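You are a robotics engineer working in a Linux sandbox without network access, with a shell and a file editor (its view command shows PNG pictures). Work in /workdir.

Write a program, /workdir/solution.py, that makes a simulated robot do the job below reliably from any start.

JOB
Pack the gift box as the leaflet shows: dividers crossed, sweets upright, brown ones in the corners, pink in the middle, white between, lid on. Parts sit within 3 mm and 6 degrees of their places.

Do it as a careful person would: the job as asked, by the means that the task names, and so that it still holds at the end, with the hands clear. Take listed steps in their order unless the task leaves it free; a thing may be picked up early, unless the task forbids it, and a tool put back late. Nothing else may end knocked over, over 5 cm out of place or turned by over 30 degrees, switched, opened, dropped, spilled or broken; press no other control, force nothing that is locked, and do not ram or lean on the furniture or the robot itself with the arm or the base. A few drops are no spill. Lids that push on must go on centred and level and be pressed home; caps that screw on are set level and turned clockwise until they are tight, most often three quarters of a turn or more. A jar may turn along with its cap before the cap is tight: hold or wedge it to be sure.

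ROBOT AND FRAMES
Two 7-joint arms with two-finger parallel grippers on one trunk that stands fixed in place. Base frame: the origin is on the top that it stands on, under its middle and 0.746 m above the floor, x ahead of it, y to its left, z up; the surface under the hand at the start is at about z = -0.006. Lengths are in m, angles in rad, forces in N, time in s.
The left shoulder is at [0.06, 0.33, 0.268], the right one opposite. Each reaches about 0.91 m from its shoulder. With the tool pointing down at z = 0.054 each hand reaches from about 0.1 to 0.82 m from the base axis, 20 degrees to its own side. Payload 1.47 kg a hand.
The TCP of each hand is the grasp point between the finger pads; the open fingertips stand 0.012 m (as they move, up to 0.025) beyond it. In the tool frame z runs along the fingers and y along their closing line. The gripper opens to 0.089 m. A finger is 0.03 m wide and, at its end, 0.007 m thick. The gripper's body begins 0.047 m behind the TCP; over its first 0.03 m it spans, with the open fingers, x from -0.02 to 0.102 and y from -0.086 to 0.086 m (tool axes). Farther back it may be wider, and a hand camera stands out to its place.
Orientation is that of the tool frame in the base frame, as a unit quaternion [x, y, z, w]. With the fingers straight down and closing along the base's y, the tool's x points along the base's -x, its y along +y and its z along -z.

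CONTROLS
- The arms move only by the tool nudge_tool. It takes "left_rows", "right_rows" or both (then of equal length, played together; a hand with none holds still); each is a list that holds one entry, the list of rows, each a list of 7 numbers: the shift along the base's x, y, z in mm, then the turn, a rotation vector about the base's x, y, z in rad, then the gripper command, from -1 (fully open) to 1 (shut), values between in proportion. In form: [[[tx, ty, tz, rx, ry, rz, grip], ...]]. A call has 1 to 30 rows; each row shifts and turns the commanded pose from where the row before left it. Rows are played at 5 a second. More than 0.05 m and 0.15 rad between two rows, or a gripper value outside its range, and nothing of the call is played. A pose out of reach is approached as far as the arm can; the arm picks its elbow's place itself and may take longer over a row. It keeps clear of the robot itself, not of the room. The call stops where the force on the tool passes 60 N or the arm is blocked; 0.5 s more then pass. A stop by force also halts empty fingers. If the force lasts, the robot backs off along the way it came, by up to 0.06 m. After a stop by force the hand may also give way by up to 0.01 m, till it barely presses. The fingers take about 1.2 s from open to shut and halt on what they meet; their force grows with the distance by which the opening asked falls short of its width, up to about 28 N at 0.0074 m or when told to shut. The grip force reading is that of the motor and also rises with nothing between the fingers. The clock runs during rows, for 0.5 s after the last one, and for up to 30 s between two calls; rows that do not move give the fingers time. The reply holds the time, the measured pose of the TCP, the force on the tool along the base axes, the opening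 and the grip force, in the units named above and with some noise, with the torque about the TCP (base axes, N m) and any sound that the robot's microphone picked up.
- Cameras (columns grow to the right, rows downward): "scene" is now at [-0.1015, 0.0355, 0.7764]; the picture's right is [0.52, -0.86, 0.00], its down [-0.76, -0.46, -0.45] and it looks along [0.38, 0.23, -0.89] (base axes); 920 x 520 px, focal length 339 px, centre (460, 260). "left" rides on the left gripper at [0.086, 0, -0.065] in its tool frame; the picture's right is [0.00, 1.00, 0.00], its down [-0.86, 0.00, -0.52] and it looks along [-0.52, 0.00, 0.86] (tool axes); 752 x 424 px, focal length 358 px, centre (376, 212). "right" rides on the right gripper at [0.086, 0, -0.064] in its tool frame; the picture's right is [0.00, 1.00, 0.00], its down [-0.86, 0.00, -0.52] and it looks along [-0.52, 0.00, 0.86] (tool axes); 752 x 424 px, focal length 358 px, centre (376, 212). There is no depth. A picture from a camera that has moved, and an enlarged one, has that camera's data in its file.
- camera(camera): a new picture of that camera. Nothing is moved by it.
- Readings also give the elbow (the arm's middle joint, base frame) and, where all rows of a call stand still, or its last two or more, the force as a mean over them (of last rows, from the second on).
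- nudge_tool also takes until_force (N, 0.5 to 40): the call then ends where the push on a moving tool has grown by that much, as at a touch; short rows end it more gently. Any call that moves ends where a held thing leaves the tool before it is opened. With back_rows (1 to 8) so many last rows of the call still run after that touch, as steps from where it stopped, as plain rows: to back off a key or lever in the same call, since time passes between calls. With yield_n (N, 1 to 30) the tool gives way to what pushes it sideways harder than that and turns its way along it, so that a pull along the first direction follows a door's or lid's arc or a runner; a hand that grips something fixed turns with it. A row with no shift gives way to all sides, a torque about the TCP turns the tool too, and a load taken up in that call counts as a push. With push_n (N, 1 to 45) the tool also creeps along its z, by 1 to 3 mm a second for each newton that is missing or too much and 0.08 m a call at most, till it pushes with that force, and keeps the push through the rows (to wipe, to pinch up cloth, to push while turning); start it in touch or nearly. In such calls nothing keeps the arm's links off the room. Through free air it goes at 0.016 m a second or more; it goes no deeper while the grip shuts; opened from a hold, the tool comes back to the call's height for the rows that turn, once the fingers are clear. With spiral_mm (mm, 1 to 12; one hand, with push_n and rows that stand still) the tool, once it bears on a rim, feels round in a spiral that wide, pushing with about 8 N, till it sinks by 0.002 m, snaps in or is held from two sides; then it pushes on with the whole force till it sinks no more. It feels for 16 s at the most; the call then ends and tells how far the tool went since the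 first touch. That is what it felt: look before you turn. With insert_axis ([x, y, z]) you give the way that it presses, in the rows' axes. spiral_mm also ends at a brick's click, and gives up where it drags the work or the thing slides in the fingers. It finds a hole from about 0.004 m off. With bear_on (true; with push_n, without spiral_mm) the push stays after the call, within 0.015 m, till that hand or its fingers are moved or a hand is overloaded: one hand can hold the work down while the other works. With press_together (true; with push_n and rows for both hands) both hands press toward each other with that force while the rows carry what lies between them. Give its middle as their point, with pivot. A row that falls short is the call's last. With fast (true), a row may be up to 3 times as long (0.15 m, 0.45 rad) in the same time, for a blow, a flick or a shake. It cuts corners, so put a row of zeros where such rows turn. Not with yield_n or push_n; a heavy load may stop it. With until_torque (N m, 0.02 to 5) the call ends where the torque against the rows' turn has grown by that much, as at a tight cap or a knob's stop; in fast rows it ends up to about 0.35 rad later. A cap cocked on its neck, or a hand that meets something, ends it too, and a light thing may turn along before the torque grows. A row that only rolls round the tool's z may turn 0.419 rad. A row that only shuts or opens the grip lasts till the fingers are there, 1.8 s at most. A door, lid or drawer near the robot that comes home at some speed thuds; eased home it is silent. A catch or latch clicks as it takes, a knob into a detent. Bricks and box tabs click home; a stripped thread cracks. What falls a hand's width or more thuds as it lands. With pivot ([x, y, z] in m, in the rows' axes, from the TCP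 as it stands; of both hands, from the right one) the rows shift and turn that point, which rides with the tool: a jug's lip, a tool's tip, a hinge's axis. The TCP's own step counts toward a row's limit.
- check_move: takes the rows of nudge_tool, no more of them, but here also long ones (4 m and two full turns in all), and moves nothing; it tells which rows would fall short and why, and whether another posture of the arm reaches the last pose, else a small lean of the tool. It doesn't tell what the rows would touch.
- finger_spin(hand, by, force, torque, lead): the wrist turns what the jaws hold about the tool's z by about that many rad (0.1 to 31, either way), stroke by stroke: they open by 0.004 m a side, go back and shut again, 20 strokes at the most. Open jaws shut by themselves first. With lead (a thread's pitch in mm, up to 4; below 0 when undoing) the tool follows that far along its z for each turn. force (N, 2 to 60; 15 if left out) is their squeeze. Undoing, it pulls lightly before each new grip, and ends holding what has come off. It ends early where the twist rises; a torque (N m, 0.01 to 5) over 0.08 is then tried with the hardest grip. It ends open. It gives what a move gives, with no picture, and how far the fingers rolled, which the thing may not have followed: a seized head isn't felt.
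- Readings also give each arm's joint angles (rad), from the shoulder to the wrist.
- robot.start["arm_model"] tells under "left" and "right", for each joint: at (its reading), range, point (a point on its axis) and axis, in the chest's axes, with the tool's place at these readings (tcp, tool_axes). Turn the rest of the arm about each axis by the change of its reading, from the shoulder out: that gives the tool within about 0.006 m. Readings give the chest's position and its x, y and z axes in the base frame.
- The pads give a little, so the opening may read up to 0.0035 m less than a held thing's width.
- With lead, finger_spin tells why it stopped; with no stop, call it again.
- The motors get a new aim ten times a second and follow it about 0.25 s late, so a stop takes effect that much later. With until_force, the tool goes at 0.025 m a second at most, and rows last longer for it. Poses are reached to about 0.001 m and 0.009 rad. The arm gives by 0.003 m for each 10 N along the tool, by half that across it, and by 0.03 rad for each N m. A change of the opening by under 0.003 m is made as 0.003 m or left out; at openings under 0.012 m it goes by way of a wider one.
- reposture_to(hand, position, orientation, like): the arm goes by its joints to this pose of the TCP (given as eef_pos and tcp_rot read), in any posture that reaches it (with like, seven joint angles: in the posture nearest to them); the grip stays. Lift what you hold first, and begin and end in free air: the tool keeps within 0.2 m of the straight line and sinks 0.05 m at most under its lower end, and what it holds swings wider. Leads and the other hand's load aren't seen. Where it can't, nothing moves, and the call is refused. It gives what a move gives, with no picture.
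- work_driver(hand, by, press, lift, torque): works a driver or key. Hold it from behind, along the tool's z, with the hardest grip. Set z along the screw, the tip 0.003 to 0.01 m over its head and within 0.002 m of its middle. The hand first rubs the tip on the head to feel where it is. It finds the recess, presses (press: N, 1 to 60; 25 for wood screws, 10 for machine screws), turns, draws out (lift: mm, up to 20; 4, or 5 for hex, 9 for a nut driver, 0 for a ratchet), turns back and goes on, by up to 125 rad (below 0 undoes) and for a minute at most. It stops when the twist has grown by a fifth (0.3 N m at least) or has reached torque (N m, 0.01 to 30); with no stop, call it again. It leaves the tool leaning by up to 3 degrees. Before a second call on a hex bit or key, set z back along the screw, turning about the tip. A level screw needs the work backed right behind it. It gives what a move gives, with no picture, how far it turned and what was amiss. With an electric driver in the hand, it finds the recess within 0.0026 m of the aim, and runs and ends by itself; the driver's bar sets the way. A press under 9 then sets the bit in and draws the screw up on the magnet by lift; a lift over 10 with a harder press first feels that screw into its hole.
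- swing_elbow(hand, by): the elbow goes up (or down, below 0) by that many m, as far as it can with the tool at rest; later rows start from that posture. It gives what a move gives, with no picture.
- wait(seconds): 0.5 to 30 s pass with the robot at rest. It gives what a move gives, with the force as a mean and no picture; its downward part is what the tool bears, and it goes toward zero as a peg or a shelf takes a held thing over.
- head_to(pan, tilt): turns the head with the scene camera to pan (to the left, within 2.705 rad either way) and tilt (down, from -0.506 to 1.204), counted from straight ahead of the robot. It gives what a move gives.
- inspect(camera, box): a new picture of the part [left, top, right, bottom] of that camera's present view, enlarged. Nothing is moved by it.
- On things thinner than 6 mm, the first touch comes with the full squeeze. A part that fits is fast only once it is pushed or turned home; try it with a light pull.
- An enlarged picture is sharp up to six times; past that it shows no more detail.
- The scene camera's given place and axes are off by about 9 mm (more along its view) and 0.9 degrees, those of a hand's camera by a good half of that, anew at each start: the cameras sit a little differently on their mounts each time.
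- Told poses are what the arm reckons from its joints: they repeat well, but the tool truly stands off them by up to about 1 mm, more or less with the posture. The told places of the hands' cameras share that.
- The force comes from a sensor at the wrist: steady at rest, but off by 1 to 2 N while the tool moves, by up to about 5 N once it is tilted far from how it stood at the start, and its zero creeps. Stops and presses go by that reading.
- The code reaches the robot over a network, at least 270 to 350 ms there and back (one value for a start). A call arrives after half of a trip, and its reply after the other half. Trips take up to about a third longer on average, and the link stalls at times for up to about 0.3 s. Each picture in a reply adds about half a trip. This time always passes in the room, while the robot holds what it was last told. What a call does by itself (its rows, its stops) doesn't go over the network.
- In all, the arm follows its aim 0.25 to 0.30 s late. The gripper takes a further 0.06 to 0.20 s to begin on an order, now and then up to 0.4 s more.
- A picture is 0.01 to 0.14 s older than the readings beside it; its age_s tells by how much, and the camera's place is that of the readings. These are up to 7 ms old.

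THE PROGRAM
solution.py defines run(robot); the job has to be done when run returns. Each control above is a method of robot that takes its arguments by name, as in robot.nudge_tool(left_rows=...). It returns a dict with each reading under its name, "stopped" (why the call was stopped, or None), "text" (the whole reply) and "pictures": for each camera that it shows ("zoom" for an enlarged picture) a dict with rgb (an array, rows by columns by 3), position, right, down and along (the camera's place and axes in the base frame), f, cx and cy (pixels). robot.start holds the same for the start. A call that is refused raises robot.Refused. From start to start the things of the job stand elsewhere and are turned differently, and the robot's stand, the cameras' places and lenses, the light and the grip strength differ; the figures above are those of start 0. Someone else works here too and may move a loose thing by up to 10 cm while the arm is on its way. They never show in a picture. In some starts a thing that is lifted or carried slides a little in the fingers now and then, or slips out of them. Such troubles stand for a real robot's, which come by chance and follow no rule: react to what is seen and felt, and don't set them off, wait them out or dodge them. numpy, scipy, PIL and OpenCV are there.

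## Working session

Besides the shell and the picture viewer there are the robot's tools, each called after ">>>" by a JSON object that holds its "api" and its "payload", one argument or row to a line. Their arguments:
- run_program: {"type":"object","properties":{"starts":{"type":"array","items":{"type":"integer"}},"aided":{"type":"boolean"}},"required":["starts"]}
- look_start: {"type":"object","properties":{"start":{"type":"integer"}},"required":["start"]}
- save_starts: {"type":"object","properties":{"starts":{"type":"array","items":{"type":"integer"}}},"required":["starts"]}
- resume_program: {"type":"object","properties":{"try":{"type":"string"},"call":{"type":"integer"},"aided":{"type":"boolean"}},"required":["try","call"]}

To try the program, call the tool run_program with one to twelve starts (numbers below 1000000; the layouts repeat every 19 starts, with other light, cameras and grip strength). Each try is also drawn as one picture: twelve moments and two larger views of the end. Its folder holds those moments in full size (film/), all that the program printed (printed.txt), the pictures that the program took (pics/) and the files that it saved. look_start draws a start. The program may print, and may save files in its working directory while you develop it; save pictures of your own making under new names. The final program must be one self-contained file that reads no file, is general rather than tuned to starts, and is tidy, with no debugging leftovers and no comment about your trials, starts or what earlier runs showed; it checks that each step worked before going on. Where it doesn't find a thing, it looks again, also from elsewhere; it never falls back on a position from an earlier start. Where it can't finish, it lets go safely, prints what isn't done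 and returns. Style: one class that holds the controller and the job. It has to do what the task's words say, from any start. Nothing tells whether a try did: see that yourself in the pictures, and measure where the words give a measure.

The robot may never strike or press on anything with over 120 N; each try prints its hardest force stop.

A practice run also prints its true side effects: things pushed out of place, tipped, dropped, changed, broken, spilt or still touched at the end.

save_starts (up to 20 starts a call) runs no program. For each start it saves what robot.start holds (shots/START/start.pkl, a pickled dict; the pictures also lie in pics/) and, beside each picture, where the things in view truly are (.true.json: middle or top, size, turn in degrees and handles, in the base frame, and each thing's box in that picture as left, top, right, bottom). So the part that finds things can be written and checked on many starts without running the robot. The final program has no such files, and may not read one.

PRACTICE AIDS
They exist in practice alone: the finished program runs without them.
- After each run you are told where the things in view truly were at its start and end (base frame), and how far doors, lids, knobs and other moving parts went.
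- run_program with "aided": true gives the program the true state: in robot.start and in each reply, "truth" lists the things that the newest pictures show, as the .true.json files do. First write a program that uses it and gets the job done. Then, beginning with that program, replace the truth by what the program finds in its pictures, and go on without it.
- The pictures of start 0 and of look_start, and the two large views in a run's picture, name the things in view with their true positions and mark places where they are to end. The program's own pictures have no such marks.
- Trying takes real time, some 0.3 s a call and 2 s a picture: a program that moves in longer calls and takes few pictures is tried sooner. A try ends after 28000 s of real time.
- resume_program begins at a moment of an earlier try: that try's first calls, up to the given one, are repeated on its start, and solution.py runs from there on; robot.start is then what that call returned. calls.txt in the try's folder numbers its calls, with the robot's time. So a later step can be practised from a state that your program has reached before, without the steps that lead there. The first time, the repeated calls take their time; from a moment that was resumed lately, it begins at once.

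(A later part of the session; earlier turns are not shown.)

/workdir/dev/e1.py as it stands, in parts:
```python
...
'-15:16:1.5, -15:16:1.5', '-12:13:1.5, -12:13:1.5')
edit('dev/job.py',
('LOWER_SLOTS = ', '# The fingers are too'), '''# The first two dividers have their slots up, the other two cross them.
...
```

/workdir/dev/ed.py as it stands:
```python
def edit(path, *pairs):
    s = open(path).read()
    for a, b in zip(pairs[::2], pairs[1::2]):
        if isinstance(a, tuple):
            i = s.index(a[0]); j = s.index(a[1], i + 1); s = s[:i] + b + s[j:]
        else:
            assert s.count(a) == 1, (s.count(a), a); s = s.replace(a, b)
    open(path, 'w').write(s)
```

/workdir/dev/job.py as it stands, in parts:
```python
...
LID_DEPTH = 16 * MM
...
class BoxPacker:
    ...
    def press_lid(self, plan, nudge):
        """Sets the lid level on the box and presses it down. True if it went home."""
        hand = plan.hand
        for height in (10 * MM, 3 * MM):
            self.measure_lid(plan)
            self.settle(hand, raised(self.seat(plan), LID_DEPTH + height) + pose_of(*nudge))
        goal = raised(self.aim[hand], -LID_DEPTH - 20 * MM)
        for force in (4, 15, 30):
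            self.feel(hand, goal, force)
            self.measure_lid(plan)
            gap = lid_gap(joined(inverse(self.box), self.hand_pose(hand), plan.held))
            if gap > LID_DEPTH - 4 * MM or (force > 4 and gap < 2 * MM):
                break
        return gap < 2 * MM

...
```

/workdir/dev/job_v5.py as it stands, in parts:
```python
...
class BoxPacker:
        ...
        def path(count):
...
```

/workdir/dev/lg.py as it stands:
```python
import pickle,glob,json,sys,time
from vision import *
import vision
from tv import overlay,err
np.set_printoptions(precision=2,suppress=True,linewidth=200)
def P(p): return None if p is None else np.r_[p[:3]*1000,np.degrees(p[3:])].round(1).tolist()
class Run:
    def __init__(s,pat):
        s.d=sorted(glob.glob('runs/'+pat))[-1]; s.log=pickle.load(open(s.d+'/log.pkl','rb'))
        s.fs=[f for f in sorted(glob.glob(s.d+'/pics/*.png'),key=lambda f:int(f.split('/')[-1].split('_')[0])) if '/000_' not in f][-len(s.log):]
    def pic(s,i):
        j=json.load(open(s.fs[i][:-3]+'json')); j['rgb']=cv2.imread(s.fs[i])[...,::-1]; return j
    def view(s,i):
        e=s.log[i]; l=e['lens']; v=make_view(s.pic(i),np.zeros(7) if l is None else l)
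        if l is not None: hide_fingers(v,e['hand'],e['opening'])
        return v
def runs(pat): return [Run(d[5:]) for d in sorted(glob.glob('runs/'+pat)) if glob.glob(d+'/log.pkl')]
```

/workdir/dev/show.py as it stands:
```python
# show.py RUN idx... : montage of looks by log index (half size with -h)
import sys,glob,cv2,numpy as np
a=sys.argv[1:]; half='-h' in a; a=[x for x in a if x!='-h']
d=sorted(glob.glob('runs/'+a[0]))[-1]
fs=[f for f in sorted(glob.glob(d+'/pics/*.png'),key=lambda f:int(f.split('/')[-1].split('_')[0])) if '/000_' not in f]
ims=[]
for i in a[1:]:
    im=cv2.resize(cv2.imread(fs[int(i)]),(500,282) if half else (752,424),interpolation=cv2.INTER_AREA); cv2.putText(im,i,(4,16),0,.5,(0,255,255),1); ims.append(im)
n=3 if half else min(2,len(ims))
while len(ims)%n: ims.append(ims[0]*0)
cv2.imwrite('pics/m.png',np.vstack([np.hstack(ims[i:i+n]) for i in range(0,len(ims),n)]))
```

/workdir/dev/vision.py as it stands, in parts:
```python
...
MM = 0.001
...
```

```bash
cd /workdir && python - <<'E'
import sys; sys.path.insert(0,'dev')
from ed import edit
edit('dev/job.py','''        for force in (4, 15, 30):''','''        for force in (4, 12, 30):''',
'''            if gap > LID_DEPTH - 4 * MM or (force > 4 and gap < 2 * MM):''','''            if not 1.5 * MM < gap < LID_DEPTH - 4 * MM:''',
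'''"""Sets the lid level on the box and presses it down. True if it went home."""''','''"""Sets the lid level on the box and presses it down, no harder than it takes. True if it went home."""''')
E
python dev/show.py 089_start332 13 17 25 29 30 37 -h
```

```text
(no output)
```

View /workdir/pics/m.png

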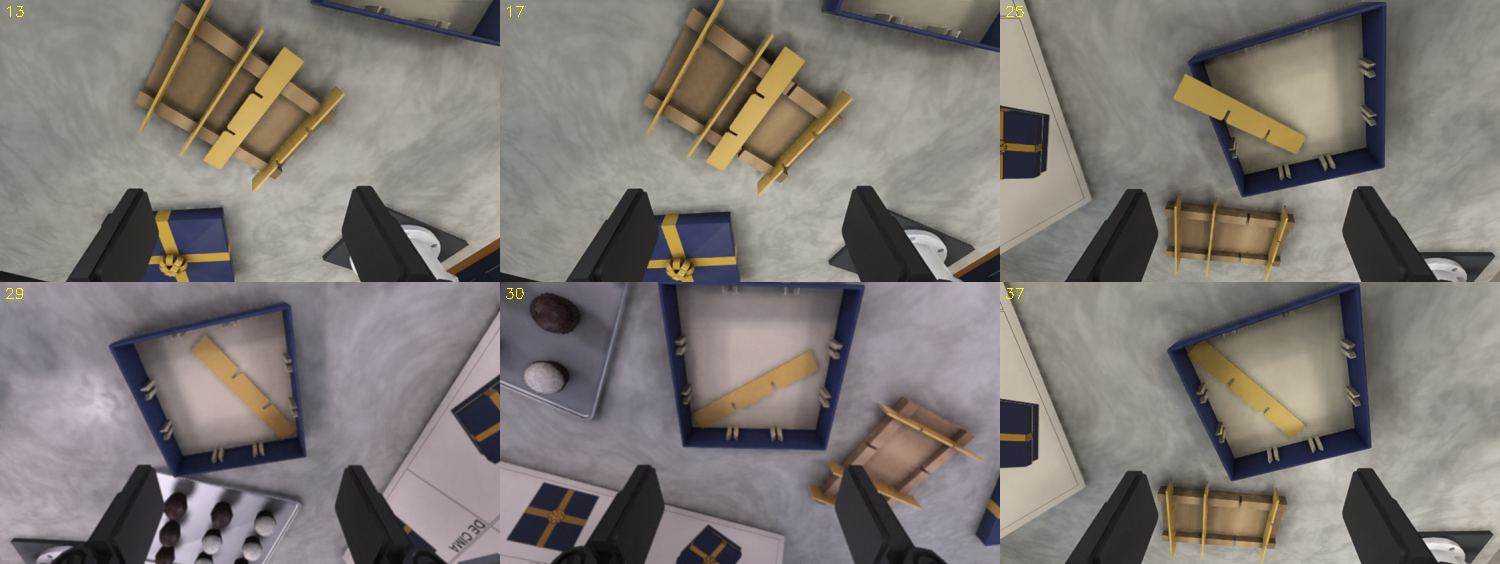

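```bash
cd /workdir && cat dev/d4.py dev/opt.py dev/mkres.py dev/x4.py; sed -n '/call 46 it slipped/,/>> pack_divider \[1/p' runs/089_start326/debug.txt | grep  "strays \[(\|plan\|touch\|jaw" | grep -v settle | cut -c1-150
```

```text
def _main(j):
    rng = np.random.default_rng(int(j.robot.start['pictures']['scene']['rgb'][::40, ::40].sum()) + _SEED)
    travel, pend, done = j.travel, j.pending, Counter()
    def tr(h, goal, **k):
        name = (j.pending() or [[""]])[0][0]
        if j.load is not None and sys._getframe(1).f_code.co_name in ('line_up', 'put_lid') and done[name] < _DROPS(name, rng):
            done[name] += 1; f = rng.uniform(.03, .97); j.rise(h, TRAVEL_HEIGHT + BOX_TOP * (j.lid_place is not None))
            g = j.unwound(h, goal); g[2] = j.aim[h][2]
            rows = j.rows(h, j.aim[h], g, .035); rows = rows[:int(f * len(rows)) + 1]
            j.jaw[h] = j.opening(h) + .012
            for r in rows[-2:]: r[6] = j.grip_command(h)
            j.play(h, rows); j.play(h, []); j.aim[h] = j.unwound(h, j.hand_pose(h))
            raise RuntimeError('DROP %.2f' % f)
        return travel(h, goal, **k)
    j.travel = tr
    if _SKIP: j.pending = lambda: [s for s in pend() if 'sweet' not in s[0]]
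    j.begin(); j.work()
    j.look_at(j.box, .12); print("RESULT", _rel(_LOG[-1]["truth"])); [j.park(h) for h in SIDE]; j.robot.head_to(pan=2.7, tilt=-.5)
_SEED = 2; _SKIP = False; _DROPS = lambda name, rng: int('sweet' in name and rng.random() < .4)
# mkres.py RUN[:CALL]... -> dev/res.py holding the job's state at these moments (for resume_program)
from lg import *
S={}
for a in sys.argv[1:]:
    pat,_,call=a.partition(':')
    for r in runs(pat):
        calls=[l.split() for l in open(r.d+'/calls.txt') if l[0].isdigit()]
        n=int(call) if call else max(int(c[0]) for c in calls if c[3]=='nudge_tool')
        L=[e for e in r.log if e['n']<=n+1]; lens={e['cam']:e['lens'].tolist() for e in L if e['lens'] is not None}
        st=[e['state'] for e in L if 'state' in e]
        T=list({tuple(np.round(t['centre'],2)):t['centre'] for e in r.log if e['where']=='survey' for t in e['truth'] or [] if t['name'].endswith('sweet')}.values())
        H=[e for e in r.log if e['cam']=='scene' and e['where']=='_main']
        V=[t['centre'] for t in H[0]['truth'] if t['name'].endswith('sweet') and t['centre'] not in T] if H else []
        S[float([c for c in calls if int(c[0])==n][0][1])]=dict(lens=lens,box=L[-1]['box'].tolist(),table=float(L[-1]['table']),T=T,V=V,L=[(lambda a,f:np.r_[np.array(a[:3])/1000,np.radians(a[3:]),f].tolist())(eval(l[9:].split(']')[0]+']'),float(l.split(']')[1].split()[0])) for l in open(r.d+'/debug.txt') if l.startswith('    lens') and 'True' in l],state=st[-1] if st else None,plan=[eval(l.split(' ',4)[4].split(']')[0]+']') for l in open(r.d+'/debug.txt') if l.startswith('  plan')][-1])
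        print(r.d,n)
open('dev/res.py','w').write('''
_STATES = %r
def _resume(j):
    s = _STATES[min(_STATES, key=lambda t: abs(t - j.readings['time_s']))]
    j.lens = {k: np.array(v) for k, v in s['lens'].items()}; j.box = np.array(s['box']); j.table = s['table']; j.box_lost = False
    for h in SIDE: j.jaw[h] = j.opening(h); j.aim[h] = j.unwound(h, j.hand_pose(h))
    j.robot.start['pictures'] = j.robot.r.camera(camera='scene')['pictures']
    if s['state']: vars(j).update(pickle.loads(s['state']))
    return s
''' % S)
def _main(j):
    _resume(j); j.work()
    h = 'right'; j.look_at(j.box, .12); print('RESULT', _rel(_LOG[-1]['truth']))
    for h in SIDE: j.park(h)
    j.robot.head_to(pan=2.7, tilt=-.5)
    jaw 20.0 -> 19.9/0.1
  plan left [314.5, 214.0, 15.4, 89.9, 0.0, 0.0] [0.0, 0.0, -7.0, 0.0, 0.0, 0.0] [24.0, 0.0, 15.0, 90.0, 0.0, 0.0]
  plan left [314.0, 214.1, 15.4, 89.7, 0.0, 0.0] [0.0, 0.0, -7.0, 0.0, 0.0, 0.0] [24.0, 0.0, 15.0, 90.0, 0.0, 0.0]
    jaw 0.0 -> 2.3/24.0
   touch call 89 [-0.4, -0.6, 5.0] [0.2, 0.4, 0.6] [-0.09, 0.0, 0.01]
    jaw 14.0 -> 14.0/0.1
   touch call 97 [0.1, -0.5, 5.8] [0.0, 0.6, 0.5] [-0.14, -0.03, -0.01]
```

```bash
cd /workdir && ls dev && wc -l dev/vision.py dev/job.py && cat dev/build.sh && sed -n 1,420p dev/job.py
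```

```text
acc.py
allparts.py
ba.pkl
ba.py
ba2.pkl
ba2.py
base.py
build.sh
collect.py
d1.py
d2.py
d3.py
d4.py
dbg.sh
debug.py
e1.py
ed.py
job.py
job_v1.py
job_v2.py
job_v3.py
job_v4.py
job_v5.py
lg.py
lidg.py
lidp.py
m1.py
m2.py
marg.py
mdiv.py
mkres.py
mkset.py
mont.py
offs.py
opt.py
p0.py
p1.py
p2.py
q.py
q2.py
radii.py
res.py
set.pkl
set_old.pkl
show.py
sw.py
t3.py
t311.py
t4.py
t5.py
tb.py
tb2.py
tb3.py
tb4.py
tb5.py
tb6.py
tc.py
tc2.py
tcal.py
tf.py
th.py
th2.py
to.py
to2.py
to3.py
touches.py
tr.py
tr2.py
tr3.py
tsw.py
tv.py
vision.py
vision_v2.py
vision_v3.py
x1.py
x2.py
x3.py
x4.py
x5.py
x6.py
x7.py
x8.py
  745 dev/vision.py
  898 dev/job.py
 1643 total
#!/bin/sh
# build.sh [extra files...]: vision + job + extras -> solution.py
cd /workdir && cat dev/vision.py dev/job.py "$@" > solution.py && python -m py_compile solution.py && rm -rf __pycache__ && wc -l solution.py


# ---------------------------------------------------------------- the robot and the job

SIDE = {"left": 1, "right": -1}
OTHER = {"left": "right", "right": "left"}
SHOULDER = {"left": np.array([0.06, 0.33]), "right": np.array([0.06, -0.33])}
OPEN = 88.8 * MM
# A hand's pose is that of its nearly shut fingertips: z up the fingers, the camera toward -x.
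FINGER = 24.8 * MM
TRAVEL_HEIGHT = 75 * MM
ATTEMPTS = 10

# The first two dividers have their slots up, the other two cross them.
SLOTS = ([pose_of(way * CELL / 2, 0, BOX_FLOOR + DIVIDER_HALF[2], QUARTER) for way in (1, -1)]
         + [pose_of(0, way * CELL / 2, BOX_FLOOR + DIVIDER_HALF[2]) for way in (-1, 1)])
CELLS = {(0, 0): "pink",
         (0, 1): "white", (1, 0): "white", (-1, 0): "white", (0, -1): "white",
         (1, 1): "brown", (-1, 1): "brown", (1, -1): "brown", (-1, -1): "brown"}
# Grips are (cost, the hand's pose in the thing's frame). Those on a divider fit between the crossing ones.
FACE_GRIPS = [(abs(along) * 50 + abs(lean) * 8,
               pose_of(along, 0, (8 * abs(lean) if along else 20 * abs(lean) - 7) * MM, pitch=lean))
              for along in (0, -CELL, CELL) for lean in (0, -0.25, 0.25, 0.5)]
EDGE_GRIPS = [(step, pose_of((15 * step - 60) * MM, 0, -6 * MM)) for step in range(5)]
BOW_GRIPS = [(abs(lean) * 8 + yaw * 2, pose_of(z=LID_TOP + (2 + 15 * abs(lean)) * MM, yaw=yaw, pitch=lean))
             for yaw in (0, np.pi / 4) for lean in (0, -0.25, 0.25)]
DIVIDERS_TOP = BOX_FLOOR + 2 * DIVIDER_HALF[2]
# The fingers are too thick for a cell, so they stay just over the dividers.
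OVER_DIVIDERS = DIVIDERS_TOP + 1.5 * MM
# How far below its middle an upright sweet and a fallen one are held.
CUP_DEPTH, BALL_DEPTH = 11.5 * MM, 5.5 * MM
# The openings that hold a sweet by its cup and draw it by its top, and how far off its place it may be left.
FIRM = SimpleNamespace(hold=27 * MM, draw=21 * MM, slack=1.4 * MM)
SOFT = SimpleNamespace(hold=25.2 * MM, draw=22.5 * MM, slack=1.6 * MM)
HANDLING = {"pink": SOFT, "white": FIRM, "brown": FIRM}
OUT_OF_CORNER = 9 * MM
MOST_LEAN = 0.87
MOST_SLIDE = 19 * MM
LID_DEPTH = 16 * MM
NUDGES = [np.array(way) * size * MM for size in (0.7, 1.5)
          for way in ((0, 0), (0, 1), (0, -1), (1, 0), (-1, 0), (1, 1), (-1, -1), (1, -1), (-1, 1))]
NUDGES += [np.array([along, 0]) * MM for along in (3, -3, 4.5, -4.5)]


def need(condition, trouble):
    if not condition:
        raise RuntimeError(trouble)


def place_in(cell):
    """A sweet's pose in the box, with x pointing outward."""
    return pose_of(cell[0] * CELL, cell[1] * CELL, BOX_FLOOR + FOOT_BELOW, np.arctan2(cell[1], cell[0]))


def lid_gap(pose):
    """How far the worst side of a lid, given in the box's frame, is from being home."""
    sides = placed(pose, np.array([[1, 0, 0], [-1, 0, 0], [0, 1, 0], [0, -1, 0]]) * LID_HALF)
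    return abs(sides[:, 2] - BOX_TOP + LID_DEPTH).max()


def alike(thing, turns):
    """The poses of a thing that looks alike in so many turns."""
    return [joined(thing, pose_of(yaw=2 * np.pi * turn / turns)) for turn in range(turns)]


def nearest_turn(thing, turns, other):
    """Of those poses, the one that is turned most like another."""
    return min(alike(thing, turns), key=lambda pose: abs(wrapped(pose[3] - other[3])))


def ways_round(thing, turns, grips, places, wide):
    """The ways to bring such a thing to one of some places in the box's frame, with the fingers this wide open."""
    return [SimpleNamespace(thing=pose, turns=turns, grip=grip, cost=cost, place=place, wide=wide)
            for pose, (cost, grip), place in product(alike(thing, turns), grips, places)]


def crowding(pose, opening, obstacles):
    """How far, in mm all told, some balls (x, y, z, radius) reach into the room that the fingers take."""
    x, y, z = within(pose, obstacles[:, :3]).T / MM
    gaps = np.array([[abs(x) - half, abs(abs(y) - (opening / MM + thickness) / 2) - thickness / 2, start - z]
                     for half, thickness, start in ((15.5, 7, 0), (9, 14, 7.7))])
    return (obstacles[:, 3] / MM - np.linalg.norm(gaps.clip(0), axis=1)).clip(0).sum()


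class BoxPacker:
    """Drives the robot through the leaflet's steps, checking each and repeating what failed."""

    def __init__(self, robot):
        self.robot = robot
        self.readings = dict(robot.start)
        self.jaw = dict.fromkeys(SIDE, OPEN)
        self.aim = {}
        for hand, side in SIDE.items():
            pose = self.hand_pose(hand)
            wound = self.bearing(hand, pose) + side * (np.pi + self.readings[hand + "_joint angles"][6])
            pose[3] = wound + wrapped(pose[3] - wound)
            self.aim[hand] = pose
        self.parked = set()
        self.lens = {}
        self.searches = {}
        self.table = -5 * MM
        self.box = None
        self.box_lost = True
        self.load = None
        self.dividers_in = 0
        self.rack_place = None
        self.height_error = {}
        self.packed = set()
        self.in_doubt = None
        self.vacated = []
        self.bumps = []
        self.lid_place = None
        self.lid_on = False
        self.mishap = False
        self.spilt = False

    # ------------------------------------------------------------ moving

    def hand_pose(self, hand):
        turn = Rotation.from_quat(self.readings[hand + "_tcp_rot"]) * Rotation.from_euler("Y", np.pi)
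        return np.r_[self.readings[hand + "_eef_pos"] - turn.apply([0, 0, FINGER]), turn.as_euler("ZYX")]

    def opening(self, hand):
        return self.readings[hand + "_opening"]

    def grips(self, hand):
        return self.readings[hand + "_grasp_force"] > 0.8 and self.opening(hand) > 1 * MM

    @staticmethod
    def bearing(hand, pose):
        return np.arctan2(pose[1] - SHOULDER[hand][1], pose[0] - SHOULDER[hand][0])

    def twist(self, hand, pose):
        """How far the wrist is from one end of its range, which spans nearly a full turn."""
        return SIDE[hand] * (pose[3] - self.bearing(hand, pose)) % (2 * np.pi)

    def unwound(self, hand, pose):
        """The same pose, with its yaw counted so that the wrist stays in its range on the way."""
        return np.r_[pose[:3], self.bearing(hand, pose) + SIDE[hand] * self.twist(hand, pose), pose[4:]]

    def grip_command(self, hand):
        return float(np.clip(1 - 2 * self.jaw[hand] / OPEN, -1, 1))

    def rows(self, hand, start, goal, stride, turn=0.14):
        """Rows that lead from one pose to another, straight but for bows round the trunk and the arms' feet."""
        def steps(count):
            poses = np.linspace(start, goal, count + 1)
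            gone = np.linspace(0, apart(start, goal), count + 1)
            for centre, room in ((SHOULDER[OTHER[hand]], 0.22), (np.zeros(2), 0.26), (SHOULDER[hand], 0.28)):
                radii = np.linalg.norm(poses[:, :2] - centre, axis=1)
                least = np.minimum(radii[0] + 10 * gone ** 2, radii[-1] + 10 * gone[::-1] ** 2).clip(0, room)
                poses[:, :2] += unit(poses[:, :2] - centre) * (least - radii).clip(0)[:, None]
            turns = Rotation.from_euler("ZYX", poses[:, 3:])
            points = poses[:, :3] + turns.apply([0, 0, FINGER])
            return np.diff(points, axis=0), (turns[1:] * turns[:-1].inv()).as_rotvec()

        length, angle = (40 * np.linalg.norm(part, axis=1).max() for part in steps(40))
        shifts, turns = steps(int(max(length / stride, angle / turn)) + 1)
        return [step + [self.grip_command(hand)] for step in np.c_[shifts / MM, turns].tolist()]

    def play(self, hand, rows, rest=2, **options):
        """Plays the rows and `rest` still ones. Returns why they were stopped, or ''."""
        rows = rows + [[0.0] * 6 + [self.grip_command(hand)]] * rest
        for first in range(0, len(rows), 30):
            self.readings.update(self.robot.nudge_tool(**{hand + "_rows": [rows[first:first + 30]]}, **options))
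            if self.readings["stopped"]:
                return self.readings["stopped"]
        return ""

    def drive(self, hand, goal, stride, unwind=False, **options):
        """Moves a hand toward a pose, starting over where the arm fell short. True if it got there."""
        self.parked.discard(hand)
        for _ in range(3):
            start = self.aim[hand]
            goal = np.r_[goal[:3], start[3] + wrapped(goal[3] - start[3]), goal[4:]]
            goal = self.unwound(hand, goal) if unwind else goal
            stopped = self.play(hand, self.rows(hand, start, goal, stride), **options)
            pose = self.hand_pose(hand)
            miss = joined(inverse(goal), pose)
            if not stopped and abs(miss[:3]).max() < 2 * MM and abs(miss[3:]).max() < 0.02:
                self.aim[hand] = goal
                return True
            self.aim[hand] = self.unwound(hand, pose)
            if "left the tool" in stopped:
                self.play(hand, [])
                need(self.load is None or self.grips(hand), "it slipped out of the fingers")
            elif stopped or np.linalg.norm(self.readings[hand + "_ft_force"]) > 8:
                break
        return False

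    def move(self, hand, goal, stride=0.035, **options):
        need(self.drive(hand, goal, stride, **options), "the hand did not get where it should")

    def feel(self, hand, goal, force=3.0):
        """Moves slowly toward a pose. True if the hand touched something on the way."""
        return not self.drive(hand, goal, 2 * MM, until_force=force)

    def settle(self, hand, goal):
        """Moves to a pose and corrects what the arm lands beside it."""
        self.move(hand, goal, stride=0.015)
        for _ in range(3):
            error = self.hand_pose(hand)[:3] - goal[:3]
            if abs(error).max() < 0.45 * MM:
                break
            self.aim[hand] = self.aim[hand] + pose_of(*(0.7 * error))
            self.move(hand, goal)

    def set_jaw(self, hand, opening):
        self.jaw[hand] = opening
        if self.play(hand, [], rest=3):
            self.play(hand, [], rest=3)
            self.aim[hand] = self.unwound(hand, self.hand_pose(hand))

    def rise(self, hand, height=TRAVEL_HEIGHT):
        missing = self.table + height - self.aim[hand][2]
        if missing > 2 * MM:
            self.move(hand, raised(self.aim[hand], missing), stride=0.012)

    def travel(self, hand, goal, roughly=False):
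        """Goes to or over a pose, above the things on the table and with the other arm out of the way."""
        self.park(OTHER[hand])
        height = TRAVEL_HEIGHT + BOX_TOP * (self.lid_place is not None)
        self.rise(hand, height)
        over = raised(goal, max(0.0, self.table + height - goal[2]))
        need(self.drive(hand, over, 0.035, unwind=True) or roughly, "the hand did not get where it should")

    def park(self, hand):
        if hand not in self.parked:
            side = SIDE[hand]
            self.drive(hand, raised(self.aim[hand], max(0.0, 0.125 - self.aim[hand][2])), 0.015)
            if not self.drive(hand, pose_of(0.18, side * 0.64, 0.2, side * 2.0), 0.035, unwind=True):
                self.untangle(hand)
                raise RuntimeError("the arm did not get out of the way")
            self.parked.add(hand)

    def untangle(self, hand):
        """Brings an arm back to the posture that it began in."""
        start = self.robot.start
        self.readings.update(self.robot.reposture_to(
            hand=hand, position=list(start[hand + "_eef_pos"]), orientation=list(start[hand + "_tcp_rot"]),
            like=list(start[hand + "_joint angles"])))
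        self.aim[hand] = self.unwound(hand, self.hand_pose(hand))

    # ------------------------------------------------------------ planning

    def can_reach(self, hand, poses):
        self.park(OTHER[hand])
        route = [self.aim[hand]]
        for pose in poses:
            pose = self.unwound(hand, pose)
            route += [raised(pose, 0.06), pose, raised(pose, 0.06)]
        rows = [row for leg in zip(route, route[1:]) for row in self.rows(hand, *leg, 0.15, 0.6)]
        return "every row is in reach" in self.robot.check_move(**{hand + "_rows": [rows]})["text"]

    def strain(self, hand, pose):
        """How awkward a pose is: near the wrist's stop or an arm's foot, far out, or facing the robot."""
        margin = np.pi - abs(self.twist(hand, pose) - np.pi)
        distance = apart(placed(pose, [0, 0, 0.15]), SHOULDER[hand])
        if margin < 0.25 or not 0.15 < distance < 0.72:
            return np.inf
        return (ramp(margin, 0.7, 0.25) + distance + 1.5 * (distance < 0.21) + 2 * ramp(distance, 0.21, 0.15)
                + 8 * ramp(apart(pose, SHOULDER[OTHER[hand]]), 0.14, 0.09)
                + 0.2 * abs(wrapped(pose[3])) + 2 * ramp(abs(wrapped(pose[3])), 1.9, 2.8))

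    def choose(self, ways, neighbours=(), roughly=False):
        """The easiest way that is in reach, with the hand for it."""
        obstacles, options = self.obstacles(neighbours), []
        for hand, way in product(SIDE, ways):
            poses = [joined(way.thing, way.grip), joined(self.box, way.place, way.grip)]
            cost = way.cost + sum(self.strain(hand, pose) for pose in poses)
            cost += 0.2 * abs(wrapped(poses[0][3] - poses[1][3])) + crowding(poses[0], way.wide, obstacles)
            cost += 0.3 if hand in self.parked else 0.1 * (abs(wrapped(poses[0][3] - self.aim[hand][3])) > 0.2)
            if cost < np.inf:
                options.append((cost, poses, SimpleNamespace(hand=hand, **vars(way))))
        need(options, "it is out of reach")
        best = min(options, key=lambda option: option[0])[2]
        options.sort(key=lambda option: option[0] + 3 * (option[2].hand != best.hand))
        plan = next((plan for _, poses, plan in options[:80] if self.can_reach(plan.hand, poses)), None)
        need(plan or roughly, "it is out of reach")
        return plan or best

    def obstacles(self, sweets):
        """The box's rim and guides, what the fingers lately met and some sweets, as balls (x, y, z, radius)."""
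        wall = np.array([[73.5, y, 38, 2.5] for y in range(-72, 73, 6)] + [[71, y, 27, 5] for y in (-24, 24)]) * MM
        walls = [np.c_[placed(self.box + pose_of(yaw=k * QUARTER), wall[:, :3]), wall[:, 3]] for k in range(4)]
        return np.vstack(walls + self.bumps + [[*pose[:3], CUP_RIM + 3 * MM] for pose in sweets])

    def square_to_box(self, hand):
        """The easiest yaw, in the box's frame, in which a hand stands square to the box."""
        return min((0, SIDE[hand] * QUARTER), key=lambda turn: self.strain(hand, self.box + pose_of(yaw=turn)))

    def in_box(self, pose):
        return abs(within(self.box, pose[:3])[:2]).max() < BOX_OUTER

    # ------------------------------------------------------------ looking

    def look(self, hand):
        picture = self.robot.camera(camera=hand)["pictures"][hand]
        view = make_view(picture, self.lens.get(hand, np.zeros(7)))
        if hand in self.lens:
            hide_fingers(view, self.hand_pose(hand), self.opening(hand))
        return view

    def head_view(self, side):
        """An enlarged view of one half of the table, with the arms out of the way."""
        for hand in SIDE:
            self.park(hand)
        camera = self.robot.start["pictures"]["scene"]
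        middle = np.array([camera["cx"] - SIDE[side] * 0.27 * camera["f"], camera["cy"]])
        half = np.array([0.42, 0.237]) * camera["f"]
        part = np.r_[middle - half, middle + half].astype(int).tolist()
        return make_view(self.robot.inspect(camera="scene", box=part)["pictures"]["zoom"], np.zeros(7))

    def sightings(self, side, search):
        """What a search finds in one view of the table after another: from the head, then from the hands."""
        hands = (side, OTHER[side])
        for hand in hands:
            yield from search(self.head_view(hand))
        for hand, y in product(hands, (0.24, 0.44, 0.04)):
            self.jaw[hand] = OPEN
            self.park(OTHER[hand])
            self.rise(hand, 0.13)
            self.travel(hand, pose_of(0.28, SIDE[hand] * y, 0.22, SIDE[hand] * QUARTER, 0.3))
            yield from search(self.look(hand))

    def look_at(self, spot, height=TRAVEL_HEIGHT, unlike=None):
        """Brings a camera over a spot, facing another way than the hand `unlike`. Returns the hand and its view."""
        hands = sorted(SIDE, key=lambda hand: abs(apart(spot, SHOULDER[hand]) - 0.42) + 0.1 * (hand in self.parked))
        stands = []
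        for hand, twist in product(hands, (2.4, 1.9, 0.6, 3.9)):
            yaw = self.bearing(hand, spot) + SIDE[hand] * twist
            if unlike is None or abs(wrapped(yaw - self.aim[unlike][3])) > 1.1:
                stands.append((hand, joined(pose_of(*spot[:2], self.table + height, yaw), pose_of(-15 * MM))))
        hand, pose = next(((hand, pose) for hand, pose in stands if self.can_reach(hand, [pose])), stands[0])
        self.jaw[hand] = OPEN
        self.travel(hand, pose, roughly=True)
        return hand, self.look(hand)

    def enlarged(self, hand, view, spot):
        half = (view.centre + 0.5) / 3
        middle = project(view, spot[:3]).clip(half, 5 * half)
        part = np.r_[middle - half, middle + half].astype(int).tolist()
        return balanced_like(view, make_view(self.robot.inspect(camera=hand, box=part)["pictures"]["zoom"], view.lens))

    def find(self, name, side, search):
        """The next sighting of a kind of thing. When the sightings run out, the search begins anew."""
        found = next(self.searches[name], None) if name in self.searches else None
        if found is None:
            self.searches[name] = self.sightings(side, search)
            found = next(self.searches[name], None)
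        need(found is not None, f"no {name} is to be seen")
        return found

    def squares(self, view, area, model):
        pose = find_square(view, area, self.table, model)
        return [] if pose is None else [pose]

    def note_box(self, pose):
        """Keeps the box's pose, with its sides numbered as before."""
        before = 0.0 if self.box is None else self.box[3]
        self.box = pose_of(*pose[:2], self.table, before + wrapped(pose[3] - before, QUARTER))

    def find_box(self):
        self.note_box(self.find("box", "left", lambda view: self.squares(view, TABLE_AREA, BOX)))
        self.box_lost = False

    def measure_box(self, view):
        """Updates the box's pose from a close view. False if the view does not show it."""
        guesses = [self.box] + self.squares(view, (*self.box[:2], 0.22), BOX)
        guesses = [pose_of(*guess[:2], self.table, guess[3]) for guess in guesses]
        pose, share = best_fit(view, BOX, guesses, [5 * MM, 5 * MM, 0.5 * MM, 0.05, 0, 0], 4 * MM)
        if share > 0.35:
            self.note_box(pose)
            self.searches.pop("box", None)
        self.box_lost = share <= 0.35
        return not self.box_lost

    def see_box(self, hand):
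        """A view from a hand, in which the box has been measured."""
        view = self.look(hand)
        need(self.measure_box(view), "the box is not where it was seen")
        return view

    def calibrate(self, hand):
        """Finds how a hand's camera sits, from views of the empty box and of the fingers over its floor."""
        self.jaw[hand] = 60 * MM
        yaw, views, poses = self.square_to_box(hand), [], []
        for offset in ((0.02, 0.04, 0.15), (0, -0.025, 0.085)):
            self.travel(hand, joined(self.box, pose_of(yaw=yaw), pose_of(*offset)))
            views.append(self.look(hand))
            poses.append(find_square(views[-1], (*self.box[:2], 0.25), self.table, BOX))
            self.box_lost = poses[-1] is None
            need(not self.box_lost, "the box is not where it was seen")
            self.note_box(poses[-1])
        need(apart(*poses) < 8 * MM, "the box moved")
        inside = joined(self.box, pose_of(z=18 * MM, yaw=yaw))
        self.travel(hand, inside)
        need(not self.feel(hand, inside), "something is in the box")
        views.append(self.look(hand))
        fingers = joined(self.hand_pose(hand), pose_of(z=3.9 * MM))
        lens, box, agreed = fit_lens(views, poses[-1], fingers, self.opening(hand))
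        need(agreed, "the views of the box do not agree")
        self.lens[hand], self.table = lens, box[2]
        self.note_box(box)

    # ------------------------------------------------------------ picking and placing

    def approach(self, thing, search, ways, neighbours=()):
        """Hovers over a thing until a fresh look finds it right under the hand. Returns the plan for it."""
        for look in range(5):
            plan = self.choose(ways(thing), neighbours, roughly=look == 0)
            self.jaw[plan.hand] = plan.wide if look > 0 else OPEN
            self.travel(plan.hand, joined(plan.thing, plan.grip), roughly=look == 0)
            found = search(self.look(plan.hand), thing[:2])
            need(found, "it is not where it was seen")
            thing = min(found, key=lambda pose: apart(pose, plan.thing))
            if look > 0 and apart(thing, plan.thing) < 3 * MM:
                plan.thing = nearest_turn(thing, plan.turns, plan.thing)
                return plan
        raise RuntimeError("it does not keep still")
```

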